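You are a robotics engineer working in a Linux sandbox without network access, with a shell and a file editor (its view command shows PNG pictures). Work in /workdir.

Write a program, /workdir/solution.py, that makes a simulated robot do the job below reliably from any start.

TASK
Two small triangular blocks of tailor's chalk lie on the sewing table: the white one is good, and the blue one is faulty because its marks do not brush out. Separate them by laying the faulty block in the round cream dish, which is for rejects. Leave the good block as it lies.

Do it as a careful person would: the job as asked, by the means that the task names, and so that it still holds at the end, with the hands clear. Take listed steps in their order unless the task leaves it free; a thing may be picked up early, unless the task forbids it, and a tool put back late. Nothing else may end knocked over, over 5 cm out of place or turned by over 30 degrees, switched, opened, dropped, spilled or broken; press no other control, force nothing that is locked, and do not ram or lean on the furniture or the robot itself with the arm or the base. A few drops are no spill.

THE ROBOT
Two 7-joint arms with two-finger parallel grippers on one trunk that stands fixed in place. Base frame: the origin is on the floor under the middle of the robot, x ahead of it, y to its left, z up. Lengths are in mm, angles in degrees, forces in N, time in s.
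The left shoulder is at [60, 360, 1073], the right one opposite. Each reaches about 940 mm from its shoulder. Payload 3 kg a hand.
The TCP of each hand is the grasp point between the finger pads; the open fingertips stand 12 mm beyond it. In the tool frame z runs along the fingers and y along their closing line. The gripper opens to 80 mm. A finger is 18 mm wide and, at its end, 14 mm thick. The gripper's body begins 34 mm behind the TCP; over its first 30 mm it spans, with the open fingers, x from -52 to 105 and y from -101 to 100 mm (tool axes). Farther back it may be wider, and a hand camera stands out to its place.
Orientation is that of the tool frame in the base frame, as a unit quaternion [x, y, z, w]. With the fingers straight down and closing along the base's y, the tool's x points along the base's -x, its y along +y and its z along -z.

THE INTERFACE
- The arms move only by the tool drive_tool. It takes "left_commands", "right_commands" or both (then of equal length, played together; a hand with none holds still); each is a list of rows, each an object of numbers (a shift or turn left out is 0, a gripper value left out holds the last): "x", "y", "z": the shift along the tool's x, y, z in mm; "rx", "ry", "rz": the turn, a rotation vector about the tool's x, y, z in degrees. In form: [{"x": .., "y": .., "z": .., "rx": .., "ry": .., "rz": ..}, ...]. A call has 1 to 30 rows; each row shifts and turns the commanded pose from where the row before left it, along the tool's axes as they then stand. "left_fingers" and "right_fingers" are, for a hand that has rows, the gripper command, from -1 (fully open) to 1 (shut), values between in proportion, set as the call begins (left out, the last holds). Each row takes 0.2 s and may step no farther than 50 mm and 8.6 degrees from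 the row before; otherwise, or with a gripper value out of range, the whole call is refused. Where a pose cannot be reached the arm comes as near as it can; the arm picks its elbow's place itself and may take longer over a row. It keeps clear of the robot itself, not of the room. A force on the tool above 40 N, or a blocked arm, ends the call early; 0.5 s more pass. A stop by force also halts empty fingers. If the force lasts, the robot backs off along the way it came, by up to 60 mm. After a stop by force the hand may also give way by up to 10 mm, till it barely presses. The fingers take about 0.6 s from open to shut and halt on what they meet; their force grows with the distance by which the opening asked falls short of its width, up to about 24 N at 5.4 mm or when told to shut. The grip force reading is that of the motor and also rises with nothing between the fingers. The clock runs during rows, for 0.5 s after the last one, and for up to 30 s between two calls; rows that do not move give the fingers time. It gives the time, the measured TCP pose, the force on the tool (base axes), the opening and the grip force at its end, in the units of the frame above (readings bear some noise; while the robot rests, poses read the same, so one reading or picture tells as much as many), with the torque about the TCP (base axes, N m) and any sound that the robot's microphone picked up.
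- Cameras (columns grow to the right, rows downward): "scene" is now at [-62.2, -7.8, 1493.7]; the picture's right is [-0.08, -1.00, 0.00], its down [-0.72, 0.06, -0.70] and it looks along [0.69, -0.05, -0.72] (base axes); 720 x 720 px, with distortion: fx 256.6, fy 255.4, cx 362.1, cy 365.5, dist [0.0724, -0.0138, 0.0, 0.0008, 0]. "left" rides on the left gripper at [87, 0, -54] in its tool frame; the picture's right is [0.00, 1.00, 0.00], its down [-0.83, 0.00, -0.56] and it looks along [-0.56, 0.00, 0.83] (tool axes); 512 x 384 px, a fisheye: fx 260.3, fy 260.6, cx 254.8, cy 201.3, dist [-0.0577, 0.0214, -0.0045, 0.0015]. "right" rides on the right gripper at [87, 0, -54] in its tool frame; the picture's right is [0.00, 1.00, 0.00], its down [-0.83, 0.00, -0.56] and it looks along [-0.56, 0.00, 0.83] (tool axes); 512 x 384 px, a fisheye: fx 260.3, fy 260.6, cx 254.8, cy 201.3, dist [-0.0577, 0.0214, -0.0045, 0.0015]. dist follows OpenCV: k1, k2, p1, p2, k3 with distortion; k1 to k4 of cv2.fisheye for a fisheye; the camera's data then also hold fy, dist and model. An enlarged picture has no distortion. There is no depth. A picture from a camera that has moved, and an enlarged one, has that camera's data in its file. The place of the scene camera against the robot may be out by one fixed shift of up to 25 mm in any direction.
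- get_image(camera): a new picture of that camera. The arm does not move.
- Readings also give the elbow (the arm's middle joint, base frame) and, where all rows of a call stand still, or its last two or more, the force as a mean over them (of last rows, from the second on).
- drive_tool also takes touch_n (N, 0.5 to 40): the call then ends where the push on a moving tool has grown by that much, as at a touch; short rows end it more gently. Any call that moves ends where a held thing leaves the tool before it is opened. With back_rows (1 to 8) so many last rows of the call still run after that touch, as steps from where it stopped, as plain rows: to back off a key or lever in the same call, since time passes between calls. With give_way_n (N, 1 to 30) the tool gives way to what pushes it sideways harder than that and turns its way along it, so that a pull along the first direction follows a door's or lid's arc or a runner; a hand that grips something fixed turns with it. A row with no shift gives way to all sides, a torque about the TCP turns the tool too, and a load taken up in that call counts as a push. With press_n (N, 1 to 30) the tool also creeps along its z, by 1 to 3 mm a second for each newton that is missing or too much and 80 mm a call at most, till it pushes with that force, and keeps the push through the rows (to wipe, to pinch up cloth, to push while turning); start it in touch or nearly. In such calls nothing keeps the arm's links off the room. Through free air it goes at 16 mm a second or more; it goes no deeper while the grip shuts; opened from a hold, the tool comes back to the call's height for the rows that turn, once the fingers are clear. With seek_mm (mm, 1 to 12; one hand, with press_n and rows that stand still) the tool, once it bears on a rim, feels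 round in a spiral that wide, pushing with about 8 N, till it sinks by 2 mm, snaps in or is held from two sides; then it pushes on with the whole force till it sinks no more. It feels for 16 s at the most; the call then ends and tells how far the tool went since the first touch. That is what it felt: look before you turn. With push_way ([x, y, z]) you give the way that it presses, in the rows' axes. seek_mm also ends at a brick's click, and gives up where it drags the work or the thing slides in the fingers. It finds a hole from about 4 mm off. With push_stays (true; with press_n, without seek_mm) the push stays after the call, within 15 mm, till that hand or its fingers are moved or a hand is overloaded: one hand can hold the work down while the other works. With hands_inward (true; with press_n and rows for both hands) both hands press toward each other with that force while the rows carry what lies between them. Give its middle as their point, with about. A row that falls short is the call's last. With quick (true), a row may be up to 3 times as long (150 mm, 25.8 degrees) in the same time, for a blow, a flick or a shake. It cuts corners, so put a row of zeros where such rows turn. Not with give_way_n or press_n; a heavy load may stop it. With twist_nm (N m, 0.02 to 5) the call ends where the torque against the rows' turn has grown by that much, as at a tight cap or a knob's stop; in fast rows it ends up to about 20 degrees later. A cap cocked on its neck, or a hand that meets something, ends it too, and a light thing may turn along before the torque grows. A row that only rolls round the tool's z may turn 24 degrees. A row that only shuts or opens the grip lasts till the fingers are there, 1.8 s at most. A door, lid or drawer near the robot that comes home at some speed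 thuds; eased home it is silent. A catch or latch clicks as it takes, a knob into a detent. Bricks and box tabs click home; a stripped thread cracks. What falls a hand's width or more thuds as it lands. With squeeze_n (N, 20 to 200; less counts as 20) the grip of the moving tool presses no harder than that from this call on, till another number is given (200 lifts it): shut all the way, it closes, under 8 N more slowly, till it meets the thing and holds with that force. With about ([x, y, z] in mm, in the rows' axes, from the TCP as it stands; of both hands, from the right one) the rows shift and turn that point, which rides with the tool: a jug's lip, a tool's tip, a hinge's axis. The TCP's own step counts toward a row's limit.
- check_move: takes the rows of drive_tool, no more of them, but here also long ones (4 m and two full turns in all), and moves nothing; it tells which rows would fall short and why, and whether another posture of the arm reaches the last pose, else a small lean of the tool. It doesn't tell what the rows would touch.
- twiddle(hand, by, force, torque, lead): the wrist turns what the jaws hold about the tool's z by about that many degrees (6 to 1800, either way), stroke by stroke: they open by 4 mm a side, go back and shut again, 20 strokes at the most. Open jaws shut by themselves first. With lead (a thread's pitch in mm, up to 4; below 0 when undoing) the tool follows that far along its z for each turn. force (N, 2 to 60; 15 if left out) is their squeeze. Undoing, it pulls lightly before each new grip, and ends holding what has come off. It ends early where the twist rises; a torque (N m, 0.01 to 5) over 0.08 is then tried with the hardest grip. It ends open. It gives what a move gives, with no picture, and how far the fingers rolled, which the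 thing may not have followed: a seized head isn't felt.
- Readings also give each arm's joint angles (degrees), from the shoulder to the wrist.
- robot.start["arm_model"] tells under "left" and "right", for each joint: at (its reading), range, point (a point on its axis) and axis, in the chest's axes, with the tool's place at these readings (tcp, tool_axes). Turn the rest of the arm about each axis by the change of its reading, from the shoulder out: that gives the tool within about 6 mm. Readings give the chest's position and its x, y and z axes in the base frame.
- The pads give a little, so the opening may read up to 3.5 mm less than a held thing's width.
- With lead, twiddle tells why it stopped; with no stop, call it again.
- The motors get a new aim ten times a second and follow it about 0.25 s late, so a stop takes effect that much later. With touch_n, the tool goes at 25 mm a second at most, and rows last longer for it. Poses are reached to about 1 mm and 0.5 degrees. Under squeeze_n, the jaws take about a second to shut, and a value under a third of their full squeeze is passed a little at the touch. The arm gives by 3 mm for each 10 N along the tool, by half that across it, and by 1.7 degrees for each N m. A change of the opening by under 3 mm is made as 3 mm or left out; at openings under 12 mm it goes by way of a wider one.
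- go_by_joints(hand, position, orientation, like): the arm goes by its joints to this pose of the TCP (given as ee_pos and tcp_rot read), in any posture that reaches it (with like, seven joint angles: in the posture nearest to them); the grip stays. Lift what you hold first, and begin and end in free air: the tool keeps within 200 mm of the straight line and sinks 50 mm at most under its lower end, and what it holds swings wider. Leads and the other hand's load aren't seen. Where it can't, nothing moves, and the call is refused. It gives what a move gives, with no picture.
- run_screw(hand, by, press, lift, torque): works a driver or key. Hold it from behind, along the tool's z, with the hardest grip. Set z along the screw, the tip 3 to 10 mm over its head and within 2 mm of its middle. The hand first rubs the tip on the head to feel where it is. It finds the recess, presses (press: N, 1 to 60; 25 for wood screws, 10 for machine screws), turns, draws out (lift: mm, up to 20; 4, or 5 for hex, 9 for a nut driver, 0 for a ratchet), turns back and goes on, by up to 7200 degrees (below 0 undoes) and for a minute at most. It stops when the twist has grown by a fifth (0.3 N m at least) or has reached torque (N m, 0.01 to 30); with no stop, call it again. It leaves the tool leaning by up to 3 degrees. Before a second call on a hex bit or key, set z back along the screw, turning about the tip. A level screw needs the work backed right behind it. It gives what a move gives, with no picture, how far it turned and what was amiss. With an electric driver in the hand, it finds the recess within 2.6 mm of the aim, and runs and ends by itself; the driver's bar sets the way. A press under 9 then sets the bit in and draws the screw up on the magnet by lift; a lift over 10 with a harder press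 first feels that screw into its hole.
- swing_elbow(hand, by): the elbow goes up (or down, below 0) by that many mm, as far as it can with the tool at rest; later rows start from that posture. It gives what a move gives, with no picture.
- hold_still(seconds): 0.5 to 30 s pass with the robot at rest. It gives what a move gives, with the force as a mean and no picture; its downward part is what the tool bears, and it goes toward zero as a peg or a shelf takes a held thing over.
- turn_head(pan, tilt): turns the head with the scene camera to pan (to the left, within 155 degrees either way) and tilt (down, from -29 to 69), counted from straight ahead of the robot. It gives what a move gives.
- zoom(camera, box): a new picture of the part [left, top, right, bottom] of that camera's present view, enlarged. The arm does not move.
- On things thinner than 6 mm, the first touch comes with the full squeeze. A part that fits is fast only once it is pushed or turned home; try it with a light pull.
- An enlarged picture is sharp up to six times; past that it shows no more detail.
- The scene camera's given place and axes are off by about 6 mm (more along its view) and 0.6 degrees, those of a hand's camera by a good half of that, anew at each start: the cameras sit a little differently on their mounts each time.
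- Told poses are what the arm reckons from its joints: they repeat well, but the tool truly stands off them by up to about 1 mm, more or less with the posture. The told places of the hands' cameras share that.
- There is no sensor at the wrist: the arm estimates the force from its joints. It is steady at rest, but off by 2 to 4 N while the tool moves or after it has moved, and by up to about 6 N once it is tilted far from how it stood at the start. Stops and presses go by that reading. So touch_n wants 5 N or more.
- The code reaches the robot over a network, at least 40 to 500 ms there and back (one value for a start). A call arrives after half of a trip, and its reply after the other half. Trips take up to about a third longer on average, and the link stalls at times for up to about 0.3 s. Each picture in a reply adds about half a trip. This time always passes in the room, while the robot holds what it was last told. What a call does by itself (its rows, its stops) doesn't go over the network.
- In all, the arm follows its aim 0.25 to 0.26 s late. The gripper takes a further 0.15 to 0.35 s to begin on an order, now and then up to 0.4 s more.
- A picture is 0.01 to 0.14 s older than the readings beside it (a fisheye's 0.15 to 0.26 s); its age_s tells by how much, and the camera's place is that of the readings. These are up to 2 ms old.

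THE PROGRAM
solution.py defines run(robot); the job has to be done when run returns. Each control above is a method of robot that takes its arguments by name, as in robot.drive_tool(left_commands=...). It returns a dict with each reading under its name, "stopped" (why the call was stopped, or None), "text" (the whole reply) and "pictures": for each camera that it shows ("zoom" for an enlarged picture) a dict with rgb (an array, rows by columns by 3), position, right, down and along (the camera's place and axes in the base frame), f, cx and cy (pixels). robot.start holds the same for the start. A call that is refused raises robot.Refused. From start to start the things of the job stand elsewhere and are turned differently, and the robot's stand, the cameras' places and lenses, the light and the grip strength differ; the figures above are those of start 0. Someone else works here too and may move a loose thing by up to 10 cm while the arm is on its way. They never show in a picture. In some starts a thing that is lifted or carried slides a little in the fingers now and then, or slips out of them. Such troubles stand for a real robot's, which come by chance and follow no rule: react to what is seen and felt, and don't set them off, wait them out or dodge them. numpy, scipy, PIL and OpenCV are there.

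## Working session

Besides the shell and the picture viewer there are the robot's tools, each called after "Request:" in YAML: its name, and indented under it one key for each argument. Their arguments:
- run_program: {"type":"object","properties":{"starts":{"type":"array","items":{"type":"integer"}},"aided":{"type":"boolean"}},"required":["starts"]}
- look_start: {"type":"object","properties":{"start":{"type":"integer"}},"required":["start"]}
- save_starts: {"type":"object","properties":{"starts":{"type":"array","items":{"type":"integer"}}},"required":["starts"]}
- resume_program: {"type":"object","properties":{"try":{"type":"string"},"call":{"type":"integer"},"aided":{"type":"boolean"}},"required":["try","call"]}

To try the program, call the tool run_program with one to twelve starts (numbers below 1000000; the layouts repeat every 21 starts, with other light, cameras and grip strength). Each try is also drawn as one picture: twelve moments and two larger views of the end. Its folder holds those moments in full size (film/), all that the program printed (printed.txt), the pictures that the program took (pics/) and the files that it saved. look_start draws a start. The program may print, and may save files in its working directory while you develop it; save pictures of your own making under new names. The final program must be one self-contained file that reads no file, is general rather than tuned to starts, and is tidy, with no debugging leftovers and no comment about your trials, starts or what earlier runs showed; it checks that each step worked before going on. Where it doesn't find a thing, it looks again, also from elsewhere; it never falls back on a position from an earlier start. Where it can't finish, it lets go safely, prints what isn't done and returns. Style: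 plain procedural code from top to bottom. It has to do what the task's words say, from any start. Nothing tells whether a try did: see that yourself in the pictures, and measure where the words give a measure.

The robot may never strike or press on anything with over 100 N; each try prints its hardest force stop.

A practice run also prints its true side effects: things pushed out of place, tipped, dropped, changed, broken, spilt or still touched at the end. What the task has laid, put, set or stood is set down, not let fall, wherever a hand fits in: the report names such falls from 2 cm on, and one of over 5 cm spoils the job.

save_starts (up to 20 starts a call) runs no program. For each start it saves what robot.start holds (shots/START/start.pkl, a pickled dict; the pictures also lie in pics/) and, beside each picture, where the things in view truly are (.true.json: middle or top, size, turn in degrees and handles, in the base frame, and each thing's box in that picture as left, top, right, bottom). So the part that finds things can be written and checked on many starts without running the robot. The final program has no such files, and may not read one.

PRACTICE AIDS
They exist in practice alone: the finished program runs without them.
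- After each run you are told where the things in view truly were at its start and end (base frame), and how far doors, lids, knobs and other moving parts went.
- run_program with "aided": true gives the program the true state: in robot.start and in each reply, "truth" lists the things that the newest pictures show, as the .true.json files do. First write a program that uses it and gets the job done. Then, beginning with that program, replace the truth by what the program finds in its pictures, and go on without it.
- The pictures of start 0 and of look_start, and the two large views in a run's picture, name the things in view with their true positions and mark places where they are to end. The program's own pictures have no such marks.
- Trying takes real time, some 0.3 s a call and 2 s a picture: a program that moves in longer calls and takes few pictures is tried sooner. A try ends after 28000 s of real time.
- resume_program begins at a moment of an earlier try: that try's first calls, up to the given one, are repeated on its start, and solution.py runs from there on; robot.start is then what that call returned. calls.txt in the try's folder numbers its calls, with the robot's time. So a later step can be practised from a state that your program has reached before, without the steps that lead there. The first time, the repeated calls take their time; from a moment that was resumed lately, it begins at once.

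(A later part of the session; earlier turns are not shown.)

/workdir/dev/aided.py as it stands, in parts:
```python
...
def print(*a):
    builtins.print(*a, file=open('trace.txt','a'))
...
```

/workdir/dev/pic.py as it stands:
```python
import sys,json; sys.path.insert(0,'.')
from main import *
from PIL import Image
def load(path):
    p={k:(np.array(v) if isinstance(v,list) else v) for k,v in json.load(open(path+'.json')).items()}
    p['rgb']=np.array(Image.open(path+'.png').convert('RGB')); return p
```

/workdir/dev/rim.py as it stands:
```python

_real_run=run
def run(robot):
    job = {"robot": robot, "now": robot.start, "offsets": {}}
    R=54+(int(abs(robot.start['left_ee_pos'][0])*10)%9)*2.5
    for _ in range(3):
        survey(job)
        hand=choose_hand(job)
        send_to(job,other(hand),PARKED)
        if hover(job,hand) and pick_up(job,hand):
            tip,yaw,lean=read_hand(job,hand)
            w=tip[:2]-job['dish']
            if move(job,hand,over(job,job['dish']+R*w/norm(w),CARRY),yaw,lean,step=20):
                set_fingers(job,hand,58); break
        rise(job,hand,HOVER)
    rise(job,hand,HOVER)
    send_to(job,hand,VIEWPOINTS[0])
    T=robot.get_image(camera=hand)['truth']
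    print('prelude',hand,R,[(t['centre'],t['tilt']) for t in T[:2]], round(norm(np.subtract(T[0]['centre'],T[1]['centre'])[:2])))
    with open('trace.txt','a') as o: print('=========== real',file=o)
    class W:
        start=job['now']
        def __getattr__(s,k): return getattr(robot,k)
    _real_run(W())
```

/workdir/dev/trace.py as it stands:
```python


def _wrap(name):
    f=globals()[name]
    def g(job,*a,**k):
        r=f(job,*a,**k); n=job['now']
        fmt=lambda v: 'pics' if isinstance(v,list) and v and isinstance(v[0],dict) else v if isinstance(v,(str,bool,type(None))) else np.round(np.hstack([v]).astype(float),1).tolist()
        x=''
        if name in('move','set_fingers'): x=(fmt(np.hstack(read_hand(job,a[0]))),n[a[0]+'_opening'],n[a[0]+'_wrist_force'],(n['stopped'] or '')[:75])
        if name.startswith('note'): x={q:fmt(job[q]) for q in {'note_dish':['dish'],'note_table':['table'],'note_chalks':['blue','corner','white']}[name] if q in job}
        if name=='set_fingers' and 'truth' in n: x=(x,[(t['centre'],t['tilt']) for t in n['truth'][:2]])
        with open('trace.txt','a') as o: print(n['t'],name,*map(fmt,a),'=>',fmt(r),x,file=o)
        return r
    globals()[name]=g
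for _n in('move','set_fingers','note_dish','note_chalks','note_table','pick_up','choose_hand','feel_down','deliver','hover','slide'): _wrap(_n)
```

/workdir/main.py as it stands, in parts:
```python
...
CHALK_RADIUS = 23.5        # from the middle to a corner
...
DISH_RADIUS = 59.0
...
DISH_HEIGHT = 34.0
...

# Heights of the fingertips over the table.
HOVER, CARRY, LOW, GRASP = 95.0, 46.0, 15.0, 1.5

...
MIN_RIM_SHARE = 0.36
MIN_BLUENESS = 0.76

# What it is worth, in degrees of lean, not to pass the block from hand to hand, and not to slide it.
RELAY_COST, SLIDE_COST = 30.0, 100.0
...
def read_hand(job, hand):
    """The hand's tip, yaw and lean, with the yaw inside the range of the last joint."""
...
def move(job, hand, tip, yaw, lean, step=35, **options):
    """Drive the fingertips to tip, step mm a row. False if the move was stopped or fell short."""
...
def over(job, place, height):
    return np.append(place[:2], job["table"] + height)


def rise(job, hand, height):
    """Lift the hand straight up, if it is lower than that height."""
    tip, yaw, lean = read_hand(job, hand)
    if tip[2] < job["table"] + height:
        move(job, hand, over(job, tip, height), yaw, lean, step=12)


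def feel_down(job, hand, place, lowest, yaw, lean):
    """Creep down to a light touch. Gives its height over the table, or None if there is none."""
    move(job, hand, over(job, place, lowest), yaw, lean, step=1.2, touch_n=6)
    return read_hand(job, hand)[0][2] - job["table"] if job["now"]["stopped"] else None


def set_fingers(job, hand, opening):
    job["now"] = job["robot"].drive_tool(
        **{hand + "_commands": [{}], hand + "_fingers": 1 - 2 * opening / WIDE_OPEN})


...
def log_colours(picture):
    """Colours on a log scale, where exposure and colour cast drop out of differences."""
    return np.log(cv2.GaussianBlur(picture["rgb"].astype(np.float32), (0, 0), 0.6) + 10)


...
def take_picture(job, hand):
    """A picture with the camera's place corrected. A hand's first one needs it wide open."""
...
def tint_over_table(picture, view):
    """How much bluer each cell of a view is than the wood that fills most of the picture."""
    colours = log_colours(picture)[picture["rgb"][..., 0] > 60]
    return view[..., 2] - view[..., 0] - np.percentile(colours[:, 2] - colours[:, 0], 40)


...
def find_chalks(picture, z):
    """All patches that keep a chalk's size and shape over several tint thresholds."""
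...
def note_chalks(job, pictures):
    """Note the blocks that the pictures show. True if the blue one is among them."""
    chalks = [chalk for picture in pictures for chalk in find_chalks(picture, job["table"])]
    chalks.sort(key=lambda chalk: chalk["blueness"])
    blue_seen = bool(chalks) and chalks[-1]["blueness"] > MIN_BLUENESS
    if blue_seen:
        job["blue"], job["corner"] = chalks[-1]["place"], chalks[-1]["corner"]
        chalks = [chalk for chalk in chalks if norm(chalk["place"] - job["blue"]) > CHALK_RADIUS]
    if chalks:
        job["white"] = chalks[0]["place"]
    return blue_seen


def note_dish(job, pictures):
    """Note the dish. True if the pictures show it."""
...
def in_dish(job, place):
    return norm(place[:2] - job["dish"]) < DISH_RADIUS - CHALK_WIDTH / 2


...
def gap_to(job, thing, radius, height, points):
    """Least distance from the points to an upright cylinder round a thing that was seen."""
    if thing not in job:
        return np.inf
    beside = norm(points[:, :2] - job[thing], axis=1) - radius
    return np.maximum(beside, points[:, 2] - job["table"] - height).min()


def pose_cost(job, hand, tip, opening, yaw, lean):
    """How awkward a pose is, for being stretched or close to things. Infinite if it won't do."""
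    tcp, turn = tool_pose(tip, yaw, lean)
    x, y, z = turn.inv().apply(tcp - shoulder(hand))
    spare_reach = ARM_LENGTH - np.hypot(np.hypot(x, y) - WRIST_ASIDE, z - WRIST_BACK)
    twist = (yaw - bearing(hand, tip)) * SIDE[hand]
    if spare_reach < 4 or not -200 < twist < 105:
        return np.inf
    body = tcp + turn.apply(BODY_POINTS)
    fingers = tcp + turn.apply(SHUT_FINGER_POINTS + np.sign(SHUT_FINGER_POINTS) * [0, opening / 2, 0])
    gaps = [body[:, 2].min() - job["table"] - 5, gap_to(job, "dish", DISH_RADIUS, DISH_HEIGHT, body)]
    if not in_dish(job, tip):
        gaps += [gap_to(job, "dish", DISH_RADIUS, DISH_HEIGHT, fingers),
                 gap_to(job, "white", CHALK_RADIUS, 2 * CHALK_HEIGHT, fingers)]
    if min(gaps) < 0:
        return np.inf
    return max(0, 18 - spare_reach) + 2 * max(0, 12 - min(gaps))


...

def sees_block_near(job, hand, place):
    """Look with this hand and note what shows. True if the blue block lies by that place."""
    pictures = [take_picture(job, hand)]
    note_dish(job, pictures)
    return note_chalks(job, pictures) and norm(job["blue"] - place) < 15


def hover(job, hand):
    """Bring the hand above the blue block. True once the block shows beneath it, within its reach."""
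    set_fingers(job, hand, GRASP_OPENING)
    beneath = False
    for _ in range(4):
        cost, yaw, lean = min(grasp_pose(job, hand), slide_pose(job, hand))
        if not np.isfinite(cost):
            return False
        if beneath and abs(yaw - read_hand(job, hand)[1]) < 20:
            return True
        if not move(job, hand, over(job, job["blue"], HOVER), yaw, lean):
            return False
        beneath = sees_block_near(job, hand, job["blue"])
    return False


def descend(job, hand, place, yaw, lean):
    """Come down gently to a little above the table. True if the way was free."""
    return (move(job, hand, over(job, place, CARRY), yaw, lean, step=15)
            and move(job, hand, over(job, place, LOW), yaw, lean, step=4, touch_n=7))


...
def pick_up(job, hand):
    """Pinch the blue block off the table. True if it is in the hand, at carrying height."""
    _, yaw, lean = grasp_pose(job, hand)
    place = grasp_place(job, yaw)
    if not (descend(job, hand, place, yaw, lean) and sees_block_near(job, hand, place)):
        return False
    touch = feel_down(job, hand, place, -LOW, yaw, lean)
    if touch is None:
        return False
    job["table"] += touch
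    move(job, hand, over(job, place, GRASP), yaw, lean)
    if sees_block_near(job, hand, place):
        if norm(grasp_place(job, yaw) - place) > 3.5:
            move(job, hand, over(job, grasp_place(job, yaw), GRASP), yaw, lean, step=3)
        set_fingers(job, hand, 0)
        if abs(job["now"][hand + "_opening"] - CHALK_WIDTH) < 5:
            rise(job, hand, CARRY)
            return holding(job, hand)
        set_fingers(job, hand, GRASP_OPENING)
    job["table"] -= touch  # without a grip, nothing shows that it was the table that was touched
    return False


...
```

Request:
run_program:
  starts: [243,249,238,248,236,234]
  aided: true

```text
start 243: the program ran to its end; ended at 100 s after 62 calls; force stops 0; side effects: none; picture: runs/015_start243/film.png
truly, at the start (base frame, mm): tailor chalk middle [744.0, -203.0, 753.0], turned 109.0 degrees; button dish middle [659.0, -366.0, 767.0], turned -114.0 degrees; tailor chalk middle [801.0, -42.0, 753.0], turned -75.0 degrees
truly, at the end (base frame, mm): tailor chalk middle [658.0, -366.0, 760.0], turned 180.0 degrees; button dish middle [659.0, -366.0, 767.0], turned -114.0 degrees; tailor chalk middle [801.0, -42.0, 753.0], turned -75.0 degrees; pen cap middle [864.0, -267.0, 757.0], turned -18.0 degrees; felt pen middle [882.0, -208.0, 756.0], turned -18.0 degrees; sewing pedal middle [959.0, -410.0, 787.0], turned to -0.0 degrees (shut 0.0, open 12.0); stitch selector dial middle [1043.0, -72.0, 904.0], turned to 60.0 degrees (shut 0.0, open 180.0); stitch length dial middle [1044.0, -41.0, 984.0], turned to 100.0 degrees (shut 0.0, open 200.0); bobbin cover middle [1053.0, 190.0, 822.0], slid to 0.0 (shut 0.0, open 32.0); foot control middle [960.0, -410.0, 763.0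], turned -90.0 degrees; lint brush middle [1011.0, -250.0, 754.0], turned 10.0 degrees; bobbin middle [1009.0, 333.0, 760.0], turned -90.0 degrees; reverse lever middle [1045.0, -24.0, 910.0], slid to -0.0 (shut 0.0, open 20.0); needle bar middle [1101.0, 189.0, 884.0], slid to 0.0 (shut 0.0, open 26.0); empty bobbin middle [1009.0, 380.0, 760.0], turned -90.0 degrees; handwheel middle [1117.0, -153.0, 987.0], turned to -0.0 degrees (shut 0.0, open 360.0)
truly, parts that move: sewing pedal turns from 0 (shut) to 12 (open) degrees: -0 at the start, -0 to -0 on the way, -0 at the end; stitch selector dial turns from 0 (shut) to 180 (open) degrees: 60 at the start, 60 to 60 on the way, 60 at the end; stitch length dial turns from 0 (shut) to 200 (open) degrees: 100 at the start, 100 to 100 on the way, 100 at the end; reverse lever slides from 0 (shut) to 20 (open) mm: -0 at the start, -0 to -0 on the way, -0 at the end; handwheel turns from 0 (shut) to 360 (open) degrees: -0 at the start, -0 to -0 on the way, -0 at the end; bobbin cover slides from 0 (shut) to 32 (open) mm: 0 at the start, 0 to 0 on the way, 0 at the end; needle bar slides from 0 (shut) to 26 (open) mm: 0 at the start, 0 to 0 on the way, 0 at the end; power switch slides from 0 (shut) to 9 (open) mm: -0 at the start, -0 to -0 on the way, -0 at the end
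prelude right 66.5 [([737.0, -270.0, 753.0], 180), ([659.0, -366.0, 767.0], 0)] 124
Done: the blue block lies in the dish.

start 249: the program ran to its end; ended at 277 s after 145 calls; force stops 0; side effects: tailor chalk was let fall 4 cm into its place; picture: runs/015_start249/film.png
truly, at the start (base frame, mm): tailor chalk middle [721.0, -4.0, 753.0], turned 84.0 degrees; button dish middle [667.0, -297.0, 767.0], turned -87.0 degrees; tailor chalk middle [670.0, 115.0, 753.0], turned 13.0 degrees
truly, at the end (base frame, mm): tailor chalk middle [681.0, -196.0, 753.0], turned -110.0 degrees; button dish middle [667.0, -297.0, 767.0], turned -87.0 degrees; tailor chalk middle [670.0, 115.0, 753.0], turned 13.0 degrees; pen cap middle [864.0, -317.0, 757.0], turned -18.0 degrees; felt pen middle [882.0, -258.0, 756.0], turned -18.0 degrees; stitch length dial middle [1044.0, -91.0, 984.0], turned to 100.0 degrees (shut 0.0, open 200.0); stitch selector dial middle [1043.0, -122.0, 904.0], turned to 60.0 degrees (shut 0.0, open 180.0); reverse lever middle [1045.0, -74.0, 910.0], slid to -0.0 (shut 0.0, open 20.0); thread tension dial middle [1071.0, 104.0, 1020.0], turned to 41.1 degrees (shut 0.0, open 110.0); stitch width dial middle [1071.0, -93.0, 1020.0], turned to 0.0 degrees (shut 0.0, open 88.0); bobbin middle [1009.0, 283.0, 760.0], turned -90.0 degrees; empty bobbin middle [1009.0, 330.0, 760.0], turned -90.0 degrees; bobbin cover middle [1053.0, 140.0, 822.0], slid to 0.0 (shut 0.0, open 32.0); lint brush middle [1011.0, -300.0, 754.0], turned 10.0 degrees; sewing pedal middle [959.0, -460.0, 787.0], turned to -0.0 degrees (shut 0.0, open 12.0); fabric swatch middle [939.0, 458.0, 750.0], its own corners [[856.0, 501.0, 750.0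], [862.0, 413.0, 750.0], [1021.0, 417.0, 750.0], [1015.0, 505.0, 750.0]], 100% lying open
truly, parts that move: bobbin cover slides from 0 (shut) to 32 (open) mm: 0 at the start, 0 to 0 on the way, 0 at the end; presser foot slides from 0 (shut) to 9 (open) mm: 8 at the start, 8 to 8 on the way, 8 at the end; stitch length dial turns from 0 (shut) to 200 (open) degrees: 100 at the start, 100 to 100 on the way, 100 at the end; stitch selector dial turns from 0 (shut) to 180 (open) degrees: 60 at the start, 60 to 60 on the way, 60 at the end; reverse lever slides from 0 (shut) to 20 (open) mm: -0 at the start, -0 to -0 on the way, -0 at the end; stitch width dial turns from 0 (shut) to 88 (open) degrees: 0 at the start, 0 to 0 on the way, 0 at the end; sewing pedal turns from 0 (shut) to 12 (open) degrees: -0 at the start, -0 to -0 on the way, -0 at the end; handwheel turns from 0 (shut) to 360 (open) degrees: -0 at the start, -0 to -0 on the way, -0 at the end
prelude right 54.0 [([681.0, -196.0, 753.0], 180), ([667.0, -297.0, 767.0], 0)] 102
Not done: the blue block could not be brought into the dish.

start 238: the program ran to its end; ended at 69 s after 37 calls; force stops 0; side effects: none; picture: runs/015_start238/film.png
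truly, at the start (base frame, mm): tailor chalk middle [696.0, 8.0, 753.0], turned -169.0 degrees; button dish middle [745.0, -346.0, 767.0], turned 69.0 degrees; tailor chalk middle [867.0, 368.0, 753.0], turned 111.0 degrees
truly, at the end (base frame, mm): tailor chalk middle [753.0, -342.0, 760.0], turned -141.0 degrees; button dish middle [745.0, -346.0, 767.0], turned 69.0 degrees; tailor chalk middle [867.0, 368.0, 753.0], turned 111.0 degrees; felt pen middle [932.0, -308.0, 756.0], turned -18.0 degrees; pen cap middle [914.0, -367.0, 757.0], turned -18.0 degrees; stitch length dial middle [1094.0, -141.0, 984.0], turned to 100.0 degrees (shut 0.0, open 200.0); stitch selector dial middle [1093.0, -172.0, 904.0], turned to 60.0 degrees (shut 0.0, open 180.0); reverse lever middle [1095.0, -124.0, 910.0], slid to -0.0 (shut 0.0, open 20.0); fabric swatch middle [989.0, 408.0, 750.0], its own corners [[906.0, 451.0, 750.0], [912.0, 363.0, 750.0], [1071.0, 367.0, 750.0], [1065.0, 455.0, 750.0]], 100% lying open; bobbin middle [1059.0, 233.0, 760.0], turned -90.0 degrees; empty bobbin middle [1059.0, 280.0, 760.0], turned -90.0 degrees; empty bobbin middle [1059.0, 328.0, 760.0], turned -90.0 degrees
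truly, parts that move: stitch length dial turns from 0 (shut) to 200 (open) degrees: 100 at the start, 100 to 100 on the way, 100 at the end; stitch selector dial turns from 0 (shut) to 180 (open) degrees: 60 at the start, 60 to 60 on the way, 60 at the end; reverse lever slides from 0 (shut) to 20 (open) mm: -0 at the start, -0 to -0 on the way, -0 at the end; bobbin cover slides from 0 (shut) to 32 (open) mm: 0 at the start, 0 to 0 on the way, 0 at the end; accessory drawer slides from 0 (shut) to 95 (open) mm: 0 at the start, 0 to 0 on the way, 0 at the end; sewing pedal turns from 0 (shut) to 12 (open) degrees: -0 at the start, -0 to -0 on the way, -0 at the end; handwheel turns from 0 (shut) to 360 (open) degrees: -0 at the start, -0 to -0 on the way, -0 at the end
prelude right 54.0 [([753.0, -342.0, 760.0], 0), ([745.0, -346.0, 767.0], 0)] 9
Done: the blue block lies in the dish.

start 248: the program ran to its end; ended at 96 s after 62 calls; force stops 0; side effects: none; picture: runs/015_start248/film.png
truly, at the start (base frame, mm): tailor chalk middle [748.0, -55.0, 753.0], turned 152.0 degrees; button dish middle [779.0, -249.0, 767.0], turned 120.0 degrees; tailor chalk middle [828.0, -63.0, 753.0], turned -83.0 degrees
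truly, at the end (base frame, mm): tailor chalk middle [771.0, -251.0, 760.0], turned -112.0 degrees; button dish middle [779.0, -249.0, 767.0], turned 120.0 degrees; tailor chalk middle [828.0, -63.0, 753.0], turned -83.0 degrees; pen cap middle [914.0, -267.0, 757.0], turned -18.0 degrees; felt pen middle [932.0, -208.0, 756.0], turned -18.0 degrees; sewing pedal middle [1009.0, -410.0, 787.0], turned to -0.0 degrees (shut 0.0, open 12.0); foot control middle [1010.0, -410.0, 763.0], turned -90.0 degrees; stitch selector dial middle [1093.0, -72.0, 904.0], turned to 60.0 degrees (shut 0.0, open 180.0); stitch length dial middle [1094.0, -41.0, 984.0], turned to 100.0 degrees (shut 0.0, open 200.0); lint brush middle [1061.0, -250.0, 754.0], turned 10.0 degrees; bobbin cover middle [1103.0, 190.0, 822.0], slid to 0.0 (shut 0.0, open 32.0); bobbin middle [1059.0, 333.0, 760.0], turned -90.0 degrees
truly, parts that move: bobbin cover slides from 0 (shut) to 32 (open) mm: 0 at the start, 0 to 0 on the way, 0 at the end; sewing pedal turns from 0 (shut) to 12 (open) degrees: -0 at the start, -0 to -0 on the way, -0 at the end; stitch selector dial turns from 0 (shut) to 180 (open) degrees: 60 at the start, 60 to 60 on the way, 60 at the end; stitch length dial turns from 0 (shut) to 200 (open) degrees: 100 at the start, 100 to 100 on the way, 100 at the end; reverse lever slides from 0 (shut) to 20 (open) mm: -0 at the start, -0 to -0 on the way, -0 at the end; accessory drawer slides from 0 (shut) to 95 (open) mm: 0 at the start, 0 to 0 on the way, 0 at the end; power switch slides from 0 (shut) to 9 (open) mm: -0 at the start, -0 to -0 on the way, -0 at the end; handwheel turns from 0 (shut) to 360 (open) degrees: -0 at the start, -0 to -0 on the way, -0 at the end
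prelude right 61.5 [([728.0, -168.0, 753.0], 180), ([779.0, -249.0, 767.0], 0)] 96
Done: the blue block lies in the dish.

start 236: the program ran to its end; ended at 98 s after 63 calls; force stops 0; side effects: none; picture: runs/015_start236/film.png
truly, at the start (base frame, mm): tailor chalk middle [698.0, 172.0, 753.0], turned -162.0 degrees; button dish middle [741.0, -3.0, 767.0], turned 151.0 degrees; tailor chalk middle [786.0, 196.0, 753.0], turned 33.0 degrees
truly, at the end (base frame, mm): tailor chalk middle [746.0, 1.0, 760.0], turned -178.0 degrees; button dish middle [741.0, -3.0, 767.0], turned 151.0 degrees; tailor chalk middle [786.0, 196.0, 753.0], turned 33.0 degrees; pen cap middle [914.0, -317.0, 757.0], turned -18.0 degrees; felt pen middle [932.0, -259.0, 756.0], turned -18.0 degrees; stitch length dial middle [1094.0, -91.0, 984.0], turned to 100.0 degrees (shut 0.0, open 200.0); stitch selector dial middle [1093.0, -122.0, 904.0], turned to 60.0 degrees (shut 0.0, open 180.0); reverse lever middle [1095.0, -74.0, 910.0], slid to -0.0 (shut 0.0, open 20.0); bobbin middle [1059.0, 282.0, 760.0], turned -90.0 degrees; sewing pedal middle [1009.0, -460.0, 787.0], turned to -0.0 degrees (shut 0.0, open 12.0); stitch width dial middle [1121.0, -94.0, 1020.0], turned to 0.0 degrees (shut 0.0, open 88.0); empty bobbin middle [1059.0, 330.0, 760.0], turned -90.0 degrees; fabric swatch middle [989.0, 458.0, 750.0], its own corners [[906.0, 501.0, 750.0], [912.0, 413.0, 750.0], [1071.0, 416.0, 750.0], [1065.0, 505.0, 750.0]], 100% lying open; lint brush middle [1061.0, -300.0, 754.0], turned 10.0 degrees
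truly, parts that move: stitch length dial turns from 0 (shut) to 200 (open) degrees: 100 at the start, 100 to 100 on the way, 100 at the end; stitch selector dial turns from 0 (shut) to 180 (open) degrees: 60 at the start, 60 to 60 on the way, 60 at the end; reverse lever slides from 0 (shut) to 20 (open) mm: -0 at the start, -0 to -0 on the way, -0 at the end; sewing pedal turns from 0 (shut) to 12 (open) degrees: -0 at the start, -0 to -0 on the way, -0 at the end; stitch width dial turns from 0 (shut) to 88 (open) degrees: 0 at the start, 0 to 0 on the way, 0 at the end; bobbin cover slides from 0 (shut) to 32 (open) mm: 0 at the start, 0 to 0 on the way, 0 at the end; needle bar slides from 0 (shut) to 26 (open) mm: 0 at the start, 0 to 0 on the way, 0 at the end; presser foot slides from 0 (shut) to 9 (open) mm: 8 at the start, 8 to 8 on the way, 8 at the end
prelude left 54.0 [([727.0, 104.0, 753.0], 180), ([741.0, -3.0, 767.0], 0)] 108
Done: the blue block lies in the dish.

start 234: the program ran to its end; ended at 80 s after 50 calls; force stops 0; side effects: none; picture: runs/015_start234/film.png
truly, at the start (base frame, mm): tailor chalk middle [641.0, 40.0, 753.0], turned -28.0 degrees; button dish middle [725.0, -272.0, 767.0], turned -12.0 degrees; tailor chalk middle [740.0, 261.0, 753.0], turned -113.0 degrees
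truly, at the end (base frame, mm): tailor chalk middle [731.0, -268.0, 760.0], turned 97.0 degrees; button dish middle [725.0, -272.0, 767.0], turned -12.0 degrees; tailor chalk middle [740.0, 261.0, 753.0], turned -113.0 degrees; pen cap middle [864.0, -317.0, 757.0], turned -18.0 degrees; felt pen middle [882.0, -258.0, 756.0], turned -18.0 degrees; stitch length dial middle [1044.0, -91.0, 984.0], turned to 100.0 degrees (shut 0.0, open 200.0); stitch selector dial middle [1043.0, -122.0, 904.0], turned to 60.0 degrees (shut 0.0, open 180.0); reverse lever middle [1045.0, -74.0, 910.0], slid to -0.0 (shut 0.0, open 20.0); bobbin middle [1009.0, 283.0, 760.0], turned -90.0 degrees; empty bobbin middle [1009.0, 330.0, 760.0], turned -90.0 degrees; bobbin cover middle [1053.0, 140.0, 822.0], slid to 0.0 (shut 0.0, open 32.0); lint brush middle [1011.0, -300.0, 754.0], turned 10.0 degrees; sewing pedal middle [959.0, -460.0, 787.0], turned to -0.0 degrees (shut 0.0, open 12.0); fabric swatch middle [939.0, 458.0, 750.0], its own corners [[856.0, 501.0, 750.0], [862.0, 413.0, 750.0], [1021.0, 417.0, 750.0], [1015.0, 505.0, 750.0]], 100% lying open; handwheel middle [1117.0, -203.0, 987.0], turned to -0.0 degrees (shut 0.0, open 360.0); empty bobbin middle [1009.0, 378.0, 760.0], turned -90.0 degrees
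truly, parts that move: bobbin cover slides from 0 (shut) to 32 (open) mm: 0 at the start, 0 to 0 on the way, 0 at the end; presser foot slides from 0 (shut) to 9 (open) mm: 8 at the start, 8 to 8 on the way, 8 at the end; stitch length dial turns from 0 (shut) to 200 (open) degrees: 100 at the start, 100 to 100 on the way, 100 at the end; stitch selector dial turns from 0 (shut) to 180 (open) degrees: 60 at the start, 60 to 60 on the way, 60 at the end; reverse lever slides from 0 (shut) to 20 (open) mm: -0 at the start, -0 to -0 on the way, -0 at the end; sewing pedal turns from 0 (shut) to 12 (open) degrees: -0 at the start, -0 to -0 on the way, -0 at the end; handwheel turns from 0 (shut) to 360 (open) degrees: -0 at the start, -0 to -0 on the way, -0 at the end; power switch slides from 0 (shut) to 9 (open) mm: -0 at the start, -0 to -0 on the way, -0 at the end
prelude right 59.0 [([691.0, -177.0, 753.0], 180), ([725.0, -272.0, 767.0], 0)] 101
Done: the blue block lies in the dish.
```

```bash
cd /workdir && python3 dev/events.py 015 | cut -c1-250; sed -n '/=== real/,$p' runs/015_start249/trace.txt | sed -n '4,21p' | cut -c1-150; ls runs/015_start249/pics/*.png | xargs -n1 basename | head -18 | tr '\n' ' '
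```

```text
234 T748.2 (685,-178) |R t2.3 grip37.0@-0 t8.0 rel (728,-270)
236 T752.4 (725,100) |L t-1.9 grip37.1@0 t7.7 rel (746,1)
238 T751.3 (754,-343)
243 T749.5 (737,-273) |R t0.8 grip37.4@0 t8.8 rel (660,-372)
248 T750.7 (732,-168) |R t-0.2 grip37.0@0 t9.9 rel (778,-253)
249 T747.2 (686,-196) |R pick_upX |R pick_upX |R pick_upX |R pick_upX |R pick_upX |R pick_upX |R pick_upX |R pick_upX |R pick_upX |R pick_upX |R
44.0 note_table pics => [1.0] {'table': [747.2]}
44.0 note_dish pics => [1.0] {'dish': [667.5, -298.0]}
44.0 note_chalks pics => [1.0] {'blue': [685.5, -196.5], 'corner': [39.3], 'white': [672.9, 118.3]}
44.0 choose_hand => right 
50.3 move left [500.0, 450.0, 1020.0] [0.0] [0.0] => True ([500.1, 450.3, 1019.9, 0.0, 0.1], 80.0, [0.7, -0.1, 0.4], '')
51.7 set_fingers right [58.0] => None (([700.6, -230.3, 990.0, 0.2, -0.2], 58.0, [2.1, -1.9, -0.9], ''), [([681.0, -196.0, 753.0], 180), ([667.0, -297
54.8 move right [685.5, -196.5, 842.2] [69.3] [0.0] => True ([685.8, -195.6, 841.8, 69.1, 0.1], 58.0, [-1.1, -0.1, 0.1], '')
54.8 note_dish pics => [1.0] {'dish': [666.0, -298.0]}
54.8 note_chalks pics => [1.0] {'blue': [684.3, -195.5], 'corner': [39.6], 'white': [672.4, 123.3]}
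54.8 hover right => True 
57.3 move right [680.6, -194.1, 793.2] [69.6] [0.0] => True ([680.9, -194.2, 793.4, 69.4, 0.1], 58.0, [1.0, -1.4, -2.1], '')
59.9 move right [680.6, -194.1, 762.2] [69.6] [0.0] => True ([681.1, -194.0, 762.4, 69.6, 0.1], 58.0, [0.7, 0.2, -1.5], '')
59.9 note_dish pics => [1.0] {'dish': [667.5, -295.0]}
59.9 note_chalks pics => [0.0] {'blue': [684.3, -195.5], 'corner': [39.6], 'white': [685.0, -193.5]}
59.9 pick_up right => False 
62.9 move right [681.1, -194.0, 842.2] [69.6] [0.1] => True ([680.7, -194.3, 841.9, 69.6, 0.1], 58.0, [1.0, 0.6, -2.1], '')
65.9 move right [700.0, -230.0, 990.0] [0.0] [0.0] => True ([700.5, -229.0, 990.3, 0.3, -0.1], 80.0, [2.4, -0.2, -1.6], '')
68.8 move left [700.0, 230.0, 990.0] [0.0] [0.0] => True ([699.7, 229.1, 991.0, 0.0, -0.0], 80.0, [-0.5, -0.3, 0.7], '')
000_left.png 000_right.png 000_scene.png 004_left.png 005_right.png 010_right.png 014_right.png 018_right.png 027_right.png 031_left.png 032_right.png 037_right.png 041_right.png 047_left.png 048_right.png 053_right.png 057_right.png 063_left.png xargs: basename: terminated by signal 13
```

```bash
cd /workdir && cat > dev/m11.py <<'E'
from pic import *
ims=[]
for n in ('037_right','041_right'):
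    p=load('runs/015_start249/pics/'+n); ims.append(p['rgb'])
    print([(c['place'].round(),round(c['blueness'],2)) for c in find_chalks(p,750)])
    c=log_colours(p)[p['rgb'][...,0]>60]; print(np.percentile(c[:,2]-c[:,0],[10,20,30,40,50,60]).round(2))
Image.fromarray(np.hstack(ims)).save('dev/a.png')
E
python3 dev/m11.py
```

```text
[(array([ 685., -195.]), np.float32(1.06)), (array([673., 119.]), np.float32(0.47))]
[-0.7  -0.68 -0.67 -0.65 -0.64 -0.6 ]
[(array([ 685., -194.]), np.float32(0.68))]
[-0.68 -0.65 -0.59 -0.35 -0.29 -0.25]
```

View /workdir/dev/a.png

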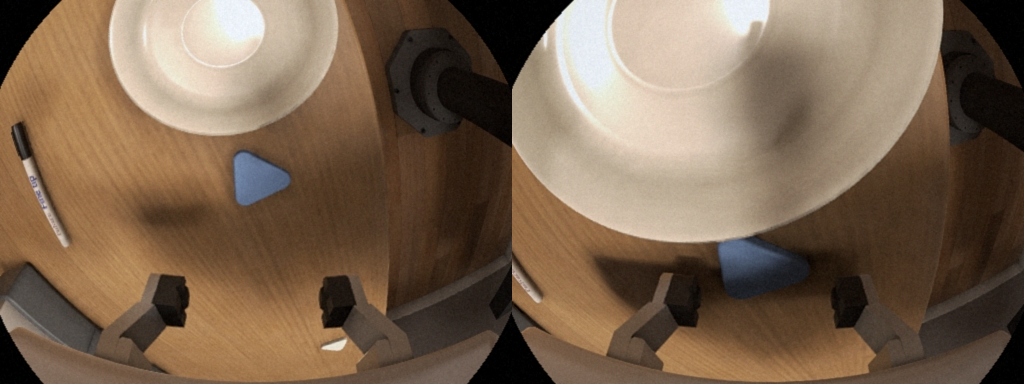

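```bash
cd /workdir && python3 - <<'E'
s=open('main.py').read()
def rep(a,b):
    global s
    assert s.count(a)==1,a
    s=s.replace(a,b)
rep('''    """How much bluer each cell of a view is than the wood that fills most of the picture."""
    colours = log_colours(picture)[picture["rgb"][..., 0] > 60]
    return view[..., 2] - view[..., 0] - np.percentile(colours[:, 2] - colours[:, 0], 40)
''','''    """How much bluer each cell of a view is than the wood, the warmest colour of the picture."""
    tints = log_colours(picture)[picture["rgb"][..., 0] > 60] @ np.float32([-1, 0, 1])
    wood = np.median(tints[tints < np.percentile(tints, 15) + 0.25])
    return view[..., 2] - view[..., 0] - wood
''')
rep('''
# Heights of the fingertips''','''SIGHT_POINTS = np.linspace((87, 0, -54), (CHALK_RADIUS, 0, 12), 12)

# Heights of the fingertips''')
rep('''    if not in_dish(job, tip):
''','''    sight_gap = np.inf
    if not in_dish(job, tip):
        sight_gap = gap_to(job, "dish", DISH_RADIUS, DISH_HEIGHT, tcp + turn.apply(SIGHT_POINTS))
''')
rep('2 * max(0, 12 - min(gaps))','2 * max(0, 12 - min(gaps)) + 20 * (sight_gap < 2)')
rep("for being stretched or close to things.","for being stretched, close to things or blind.")
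a=s.index('def sees_block_near');b=s.index('def hover(')
s=s[:a]+'''def look_for_block(job, hand):
    """Look with this hand and note what shows. True if the blue block does."""
    pictures = [take_picture(job, hand)]
    note_dish(job, pictures)
    return note_chalks(job, pictures)


def block_beneath(job, hand):
    """Whether the blue block was last seen beneath this hand."""
    return norm(job["blue"] - read_hand(job, hand)[0][:2]) < 15


'''+s[b:]
rep('beneath = sees_block_near(job, hand, job["blue"])','beneath = look_for_block(job, hand) and block_beneath(job, hand)')
rep('''    if not (descend(job, hand, place, yaw, lean) and sees_block_near(job, hand, place)):
        return False
    touch = feel_down(job, hand, place, -LOW, yaw, lean)
''','''    if not descend(job, hand, place, yaw, lean):
        return False
    look_for_block(job, hand)
    touch = feel_down(job, hand, place, -LOW, yaw, lean) if block_beneath(job, hand) else None
''')
rep('''    if sees_block_near(job, hand, place):
''','''    look_for_block(job, hand)
    if block_beneath(job, hand):
''')
rep('job["table"] -= touch  # without a grip, nothing shows that it was the table that was touched','job["table"] -= max(touch, 0)  # without a grip, nothing shows that an early touch was the table')
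open('main.py','w').write(s)
E
cat > dev/m12.py <<'E'
from pic import *
import glob,re,main_v2
from multiprocessing import Pool
def one(f):
    s=int(re.search(r'start(\d+)',f).group(1))
    T=json.load(open(f'shots/{s%21}/pics/000_scene.true.json'))['things']
    p=load(f[:-5]); r=[]
    for k,fc in enumerate((main_v2.find_chalks,find_chalks)):
        for c in fc(p,750):
            r.append((k,norm(c['place']-T[2]['centre'][:2])<30,float(c['blueness']),f[5:-5],c['place'].round().tolist(),round(p['position'][2])))
    return r
F=[f for p in sys.argv[1:] for d in glob.glob(f'runs/{p}_*') for f in sorted(glob.glob(d+'/pics/*t.json'))[:16]]
R=sum(Pool().map(one,F),[]);print(len(F))
for k in(0,1):
    W=sorted([r[2:] for r in R if r[0]==k and r[1]]);B=sorted([r[2:] for r in R if r[0]==k and not r[1]])
    print(k,len(W),len(B),'white',np.percentile([w[0] for w in W],[50,95,99,100]).round(2),'other',np.percentile([w[0] for w in B],[0,1,5,50]).round(2))
    if k: print(*[(round(a,2),*b) for a,*b in W[-3:]+B[:5]],sep='\n')
E
time python3 dev/m12.py 009 013 014 015
```

```text
396
0 248 356 white [0.48 0.61 0.68 0.71] other [0.38 0.69 0.91 1.03]
1 247 356 white [0.48 0.62 0.69 0.71] other [0.39 0.8  0.92 1.04]
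(0.69, '014_start226/pics/037_left', [715.0, 145.0], 1054)
(0.71, '014_start212/pics/000_right', [661.0, -202.0], 1143)
(0.71, '014_start226/pics/003_left', [715.0, 145.0], 1054)
(0.39, '014_start211/pics/000_right', [682.0, 501.0], 1089)
(0.71, '015_start243/pics/000_right', [759.0, -193.0], 1132)
(0.72, '014_start212/pics/000_right', [727.0, 128.0], 1143)
(0.79, '009_start113/pics/000_left', [627.0, 253.0], 1087)
(0.82, '015_start243/pics/000_left', [747.0, -216.0], 1115)
real	0m40.158s
user	1m9.843s
sys	0m9.177s
```

```bash
cd /workdir && python3 - <<'E'
s=open('main.py').read()
def rep(a,b):
    global s
    assert s.count(a)==1,a
    s=s.replace(a,b)
rep('''    chalks.sort(key=lambda chalk: chalk["blueness"])
''','''    for chalk in chalks:
        for name, bias in KNOWN_PLACE_BIAS.items():
            if name in job and norm(chalk["place"] - job[name]) < CHALK_RADIUS:
                chalk["blueness"] += bias
    chalks.sort(key=lambda chalk: chalk["blueness"])
''')
rep('''MIN_BLUENESS = 0.76
''','''MIN_BLUENESS = 0.76
KNOWN_PLACE_BIAS = {"blue": 0.1, "white": -0.15}  # in doubt, a block is the one last seen there
''')
open('main.py','w').write(s)
t=open('dev/rim.py').read()
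a=t.index("            if move(job,hand,over(job,job['dish']+R");b=t.index("        rise(job,hand,HOVER)\n")
t=t[:a]+'''            P=job['dish']+R*w/norm(w); a=np.degrees(np.arctan2(w[1],w[0])); yaw=(a+90)%180-90
            if move(job,hand,over(job,job['dish']+100*w/norm(w),CARRY),yaw,0,step=20) and move(job,hand,over(job,job['dish']+100*w/norm(w),4),yaw,0,step=8) and move(job,hand,over(job,P,4),yaw,0,step=4,touch_n=6):
                set_fingers(job,hand,45); move(job,hand,over(job,job['dish']+100*w/norm(w),12),yaw,0,step=4); break
'''+t[b:]
t=t.replace("R=54+(int(abs(robot.start['left_ee_pos'][0])*10)%9)*2.5","R=[100,70,66,80,66,74,70,66,80][int(abs(robot.start['left_ee_pos'][0])*10)%9]")
open('dev/near.py','w').write(t)
E
cat main.py dev/trace.py dev/near.py > solution.py
```

```text
(no output)
```

Request:
run_program:
  starts: [243,249,248,234]
  aided: true

```text
start 243: the program ran to its end; ended at 228 s after 175 calls; force stops 0; side effects: none; picture: runs/016_start243/film.png
truly, at the start (base frame, mm): tailor chalk middle [744.0, -203.0, 753.0], turned 109.0 degrees; button dish middle [659.0, -366.0, 767.0], turned -114.0 degrees; tailor chalk middle [801.0, -42.0, 753.0], turned -75.0 degrees
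truly, at the end (base frame, mm): tailor chalk middle [698.0, -306.0, 753.0], turned -178.0 degrees; button dish middle [659.0, -366.0, 767.0], turned -114.0 degrees; tailor chalk middle [801.0, -42.0, 753.0], turned -75.0 degrees; pen cap middle [864.0, -267.0, 757.0], turned -18.0 degrees; felt pen middle [882.0, -208.0, 756.0], turned -18.0 degrees; sewing pedal middle [959.0, -410.0, 787.0], turned to -0.0 degrees (shut 0.0, open 12.0); stitch selector dial middle [1043.0, -72.0, 904.0], turned to 60.0 degrees (shut 0.0, open 180.0); stitch length dial middle [1044.0, -41.0, 984.0], turned to 100.0 degrees (shut 0.0, open 200.0); foot control middle [960.0, -410.0, 763.0], turned -90.0 degrees; bobbin cover middle [1053.0, 190.0, 822.0], slid to 0.0 (shut 0.0, open 32.0); lint brush middle [1011.0, -250.0, 754.0], turned 10.0 degrees; bobbin middle [1009.0, 333.0, 760.0], turned -90.0 degrees; reverse lever middle [1045.0, -24.0, 910.0], slid to -0.0 (shut 0.0, open 20.0); needle bar middle [1101.0, 189.0, 884.0], slid to 0.0 (shut 0.0, open 26.0); empty bobbin middle [1009.0, 380.0, 760.0], turned -90.0 degrees; handwheel middle [1117.0, -153.0, 987.0], turned to -0.0 degrees (shut 0.0, open 360.0)
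truly, parts that move: sewing pedal turns from 0 (shut) to 12 (open) degrees: -0 at the start, -0 to -0 on the way, -0 at the end; stitch selector dial turns from 0 (shut) to 180 (open) degrees: 60 at the start, 60 to 60 on the way, 60 at the end; stitch length dial turns from 0 (shut) to 200 (open) degrees: 100 at the start, 100 to 100 on the way, 100 at the end; reverse lever slides from 0 (shut) to 20 (open) mm: -0 at the start, -0 to -0 on the way, -0 at the end; handwheel turns from 0 (shut) to 360 (open) degrees: -0 at the start, -0 to -0 on the way, -0 at the end; bobbin cover slides from 0 (shut) to 32 (open) mm: 0 at the start, 0 to 0 on the way, 0 at the end; needle bar slides from 0 (shut) to 26 (open) mm: 0 at the start, 0 to 0 on the way, 0 at the end; power switch slides from 0 (shut) to 9 (open) mm: -0 at the start, -0 to -0 on the way, -0 at the end
prelude right 74 [([698.0, -306.0, 753.0], 0), ([659.0, -366.0, 767.0], 0)] 72
Not done: the blue block could not be brought into the dish.

start 249: the program ran to its end; ended at 100 s after 53 calls; force stops 0; side effects: none; picture: runs/016_start249/film.png
truly, at the start (base frame, mm): tailor chalk middle [721.0, -4.0, 753.0], turned 84.0 degrees; button dish middle [667.0, -297.0, 767.0], turned -87.0 degrees; tailor chalk middle [670.0, 115.0, 753.0], turned 13.0 degrees
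truly, at the end (base frame, mm): tailor chalk middle [661.0, -297.0, 760.0], turned 126.0 degrees; button dish middle [667.0, -297.0, 767.0], turned -87.0 degrees; tailor chalk middle [670.0, 115.0, 753.0], turned 13.0 degrees; pen cap middle [864.0, -317.0, 757.0], turned -18.0 degrees; felt pen middle [882.0, -258.0, 756.0], turned -18.0 degrees; stitch length dial middle [1044.0, -91.0, 984.0], turned to 100.0 degrees (shut 0.0, open 200.0); stitch selector dial middle [1043.0, -122.0, 904.0], turned to 60.0 degrees (shut 0.0, open 180.0); reverse lever middle [1045.0, -74.0, 910.0], slid to -0.0 (shut 0.0, open 20.0); thread tension dial middle [1071.0, 104.0, 1020.0], turned to 41.1 degrees (shut 0.0, open 110.0); bobbin middle [1009.0, 283.0, 760.0], turned -90.0 degrees; stitch width dial middle [1071.0, -93.0, 1020.0], turned to 0.0 degrees (shut 0.0, open 88.0); empty bobbin middle [1009.0, 330.0, 760.0], turned -90.0 degrees; bobbin cover middle [1053.0, 140.0, 822.0], slid to 0.0 (shut 0.0, open 32.0); lint brush middle [1011.0, -300.0, 754.0], turned 10.0 degrees; sewing pedal middle [959.0, -460.0, 787.0], turned to -0.0 degrees (shut 0.0, open 12.0); fabric swatch middle [939.0, 458.0, 750.0], its own corners [[856.0, 501.0, 750.0], [862.0, 413.0, 750.0], [1021.0, 417.0, 750.0], [1015.0, 505.0, 750.0]], 100% lying open
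truly, parts that move: bobbin cover slides from 0 (shut) to 32 (open) mm: 0 at the start, 0 to 0 on the way, 0 at the end; presser foot slides from 0 (shut) to 9 (open) mm: 8 at the start, 8 to 8 on the way, 8 at the end; stitch length dial turns from 0 (shut) to 200 (open) degrees: 100 at the start, 100 to 100 on the way, 100 at the end; stitch selector dial turns from 0 (shut) to 180 (open) degrees: 60 at the start, 60 to 60 on the way, 60 at the end; reverse lever slides from 0 (shut) to 20 (open) mm: -0 at the start, -0 to -0 on the way, -0 at the end; stitch width dial turns from 0 (shut) to 88 (open) degrees: 0 at the start, 0 to 0 on the way, 0 at the end; sewing pedal turns from 0 (shut) to 12 (open) degrees: -0 at the start, -0 to -0 on the way, -0 at the end; handwheel turns from 0 (shut) to 360 (open) degrees: -0 at the start, -0 to -0 on the way, -0 at the end
prelude right 100 [([680.0, -203.0, 753.0], 0), ([667.0, -297.0, 767.0], 0)] 95
Done: the blue block lies in the dish.

start 248: the program ran to its end; ended at 117 s after 71 calls; force stops 0; side effects: none; picture: runs/016_start248/film.png
truly, at the start (base frame, mm): tailor chalk middle [748.0, -55.0, 753.0], turned 152.0 degrees; button dish middle [779.0, -249.0, 767.0], turned 120.0 degrees; tailor chalk middle [828.0, -63.0, 753.0], turned -83.0 degrees
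truly, at the end (base frame, mm): tailor chalk middle [779.0, -249.0, 760.0], turned 98.0 degrees; button dish middle [779.0, -249.0, 767.0], turned 120.0 degrees; tailor chalk middle [828.0, -63.0, 753.0], turned -83.0 degrees; pen cap middle [914.0, -267.0, 757.0], turned -18.0 degrees; felt pen middle [932.0, -208.0, 756.0], turned -18.0 degrees; sewing pedal middle [1009.0, -410.0, 787.0], turned to -0.0 degrees (shut 0.0, open 12.0); foot control middle [1010.0, -410.0, 763.0], turned -90.0 degrees; stitch selector dial middle [1093.0, -72.0, 904.0], turned to 60.0 degrees (shut 0.0, open 180.0); stitch length dial middle [1094.0, -41.0, 984.0], turned to 100.0 degrees (shut 0.0, open 200.0); lint brush middle [1061.0, -250.0, 754.0], turned 10.0 degrees; bobbin cover middle [1103.0, 190.0, 822.0], slid to 0.0 (shut 0.0, open 32.0); bobbin middle [1059.0, 333.0, 760.0], turned -90.0 degrees
truly, parts that move: bobbin cover slides from 0 (shut) to 32 (open) mm: 0 at the start, 0 to 0 on the way, 0 at the end; sewing pedal turns from 0 (shut) to 12 (open) degrees: -0 at the start, -0 to -0 on the way, -0 at the end; stitch selector dial turns from 0 (shut) to 180 (open) degrees: 60 at the start, 60 to 60 on the way, 60 at the end; stitch length dial turns from 0 (shut) to 200 (open) degrees: 100 at the start, 100 to 100 on the way, 100 at the end; reverse lever slides from 0 (shut) to 20 (open) mm: -0 at the start, -0 to -0 on the way, -0 at the end; accessory drawer slides from 0 (shut) to 95 (open) mm: 0 at the start, 0 to 0 on the way, 0 at the end; power switch slides from 0 (shut) to 9 (open) mm: -0 at the start, -0 to -0 on the way, -0 at the end; handwheel turns from 0 (shut) to 360 (open) degrees: -0 at the start, -0 to -0 on the way, -0 at the end
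prelude right 80 [([767.0, -172.0, 753.0], 0), ([779.0, -249.0, 767.0], 0)] 78
Done: the blue block lies in the dish.

start 234: the program ran to its end; ended at 48 s after 28 calls; force stops 0; side effects: none; picture: runs/016_start234/film.png
truly, at the start (base frame, mm): tailor chalk middle [641.0, 40.0, 753.0], turned -28.0 degrees; button dish middle [725.0, -272.0, 767.0], turned -12.0 degrees; tailor chalk middle [740.0, 261.0, 753.0], turned -113.0 degrees
truly, at the end (base frame, mm): tailor chalk middle [711.0, -212.0, 753.0], turned -75.0 degrees; button dish middle [725.0, -272.0, 767.0], turned -12.0 degrees; tailor chalk middle [740.0, 261.0, 753.0], turned -113.0 degrees; pen cap middle [864.0, -317.0, 757.0], turned -18.0 degrees; felt pen middle [882.0, -258.0, 756.0], turned -18.0 degrees; stitch length dial middle [1044.0, -91.0, 984.0], turned to 100.0 degrees (shut 0.0, open 200.0); stitch selector dial middle [1043.0, -122.0, 904.0], turned to 60.0 degrees (shut 0.0, open 180.0); reverse lever middle [1045.0, -74.0, 910.0], slid to -0.0 (shut 0.0, open 20.0); bobbin middle [1009.0, 283.0, 760.0], turned -90.0 degrees; empty bobbin middle [1009.0, 330.0, 760.0], turned -90.0 degrees; lint brush middle [1011.0, -300.0, 754.0], turned 10.0 degrees; bobbin cover middle [1053.0, 140.0, 822.0], slid to 0.0 (shut 0.0, open 32.0); sewing pedal middle [959.0, -460.0, 787.0], turned to -0.0 degrees (shut 0.0, open 12.0); fabric swatch middle [939.0, 458.0, 750.0], its own corners [[856.0, 501.0, 750.0], [862.0, 413.0, 750.0], [1021.0, 417.0, 750.0], [1015.0, 505.0, 750.0]], 100% lying open; handwheel middle [1117.0, -203.0, 987.0], turned to -0.0 degrees (shut 0.0, open 360.0); empty bobbin middle [1009.0, 378.0, 760.0], turned -90.0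 degrees
truly, parts that move: bobbin cover slides from 0 (shut) to 32 (open) mm: 0 at the start, 0 to 0 on the way, 0 at the end; presser foot slides from 0 (shut) to 9 (open) mm: 8 at the start, 8 to 8 on the way, 8 at the end; stitch length dial turns from 0 (shut) to 200 (open) degrees: 100 at the start, 100 to 100 on the way, 100 at the end; stitch selector dial turns from 0 (shut) to 180 (open) degrees: 60 at the start, 60 to 60 on the way, 60 at the end; reverse lever slides from 0 (shut) to 20 (open) mm: -0 at the start, -0 to -0 on the way, -0 at the end; sewing pedal turns from 0 (shut) to 12 (open) degrees: -0 at the start, -0 to -0 on the way, -0 at the end; handwheel turns from 0 (shut) to 360 (open) degrees: -0 at the start, -0 to -0 on the way, -0 at the end; power switch slides from 0 (shut) to 9 (open) mm: -0 at the start, -0 to -0 on the way, -0 at the end
prelude right 66 [([711.0, -212.0, 753.0], 0), ([725.0, -272.0, 767.0], 0)] 62
Not done: neither hand can get at the blue block or the dish.
```

```bash
cd /workdir && python3 dev/events.py 016 | cut -c1-300
```

```text
234 T748.4 (709,-221) |N
243 T748.8 (698,-301) |R hoverX |R hoverX |R hoverX |R hoverX |R hoverX |R hoverX |R hoverX |R hoverX |R hoverX |R hoverX |R
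248 T750.8 (771,-171) |R t-0.4 grip37.5@-0 t12.2 rel (786,-249)
249 T747.5 (684,-200) |R t3.0 grip36.9@-15 t11.0 rel (665,-296)
```

```bash
cd /workdir && sed -n '/=== real/,$p' runs/016_start243/trace.txt | sed -n '6p;10,13p' | cut -c1-130; cat > dev/m13.py <<'E'
from pic import *
import glob
F=[f[:-5] for f in sorted(glob.glob('runs/016_start243/pics/*right.json'))]
P=[load(f) for f in F]; k=[i for i,p in enumerate(P) if 880<p['position'][2]<960][-1]
print(F[k]);Image.fromarray(P[k]['rgb']).save('dev/a.png')
E
python3 dev/m13.py
```

```text
47.3 note_chalks pics => [1.0] {'blue': [698.3, -301.3], 'corner': [32.3], 'white': [799.6, -39.2]}
56.4 move right [698.3, -301.3, 843.8] [62.3] [0.0] => True ([698.5, -301.2, 843.7, 62.0, 0.2], 58.0, [-0.5, -0.6, 0.4], '')
56.4 note_dish pics => [1.0] {'dish': [657.0, -365.5]}
56.4 note_chalks pics => [0.0] {'blue': [698.3, -301.3], 'corner': [32.3], 'white': [800.9, -33.1]}
57.8 move right [698.3, -301.3, 843.8] [62.3] [0.0] => True ([698.5, -300.9, 843.5, 62.4, 0.1], 58.0, [-1.3, -0.4, 0.2], '')
runs/016_start243/pics/200_right
```

View /workdir/dev/a.png

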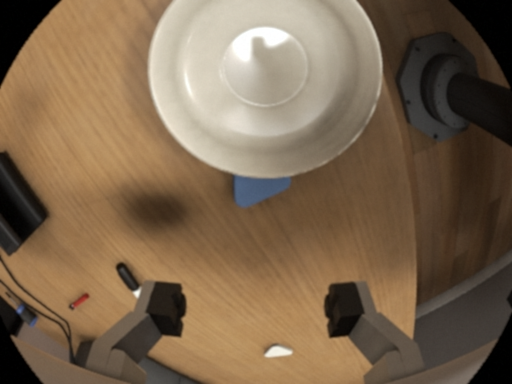

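```bash
cd /workdir && sed -i 's/ + 20 \* (sight_gap < 2)/ + 6 * max(0, 2 - sight_gap)/' main.py && grep -n sight_gap main.py && cat main.py dev/trace.py dev/near.py > solution.py
```

```text
358:    sight_gap = np.inf
360:        sight_gap = gap_to(job, "dish", DISH_RADIUS, DISH_HEIGHT, tcp + turn.apply(SIGHT_POINTS))
365:    return max(0, 18 - spare_reach) + 2 * max(0, 12 - min(gaps)) + 6 * max(0, 2 - sight_gap)
```

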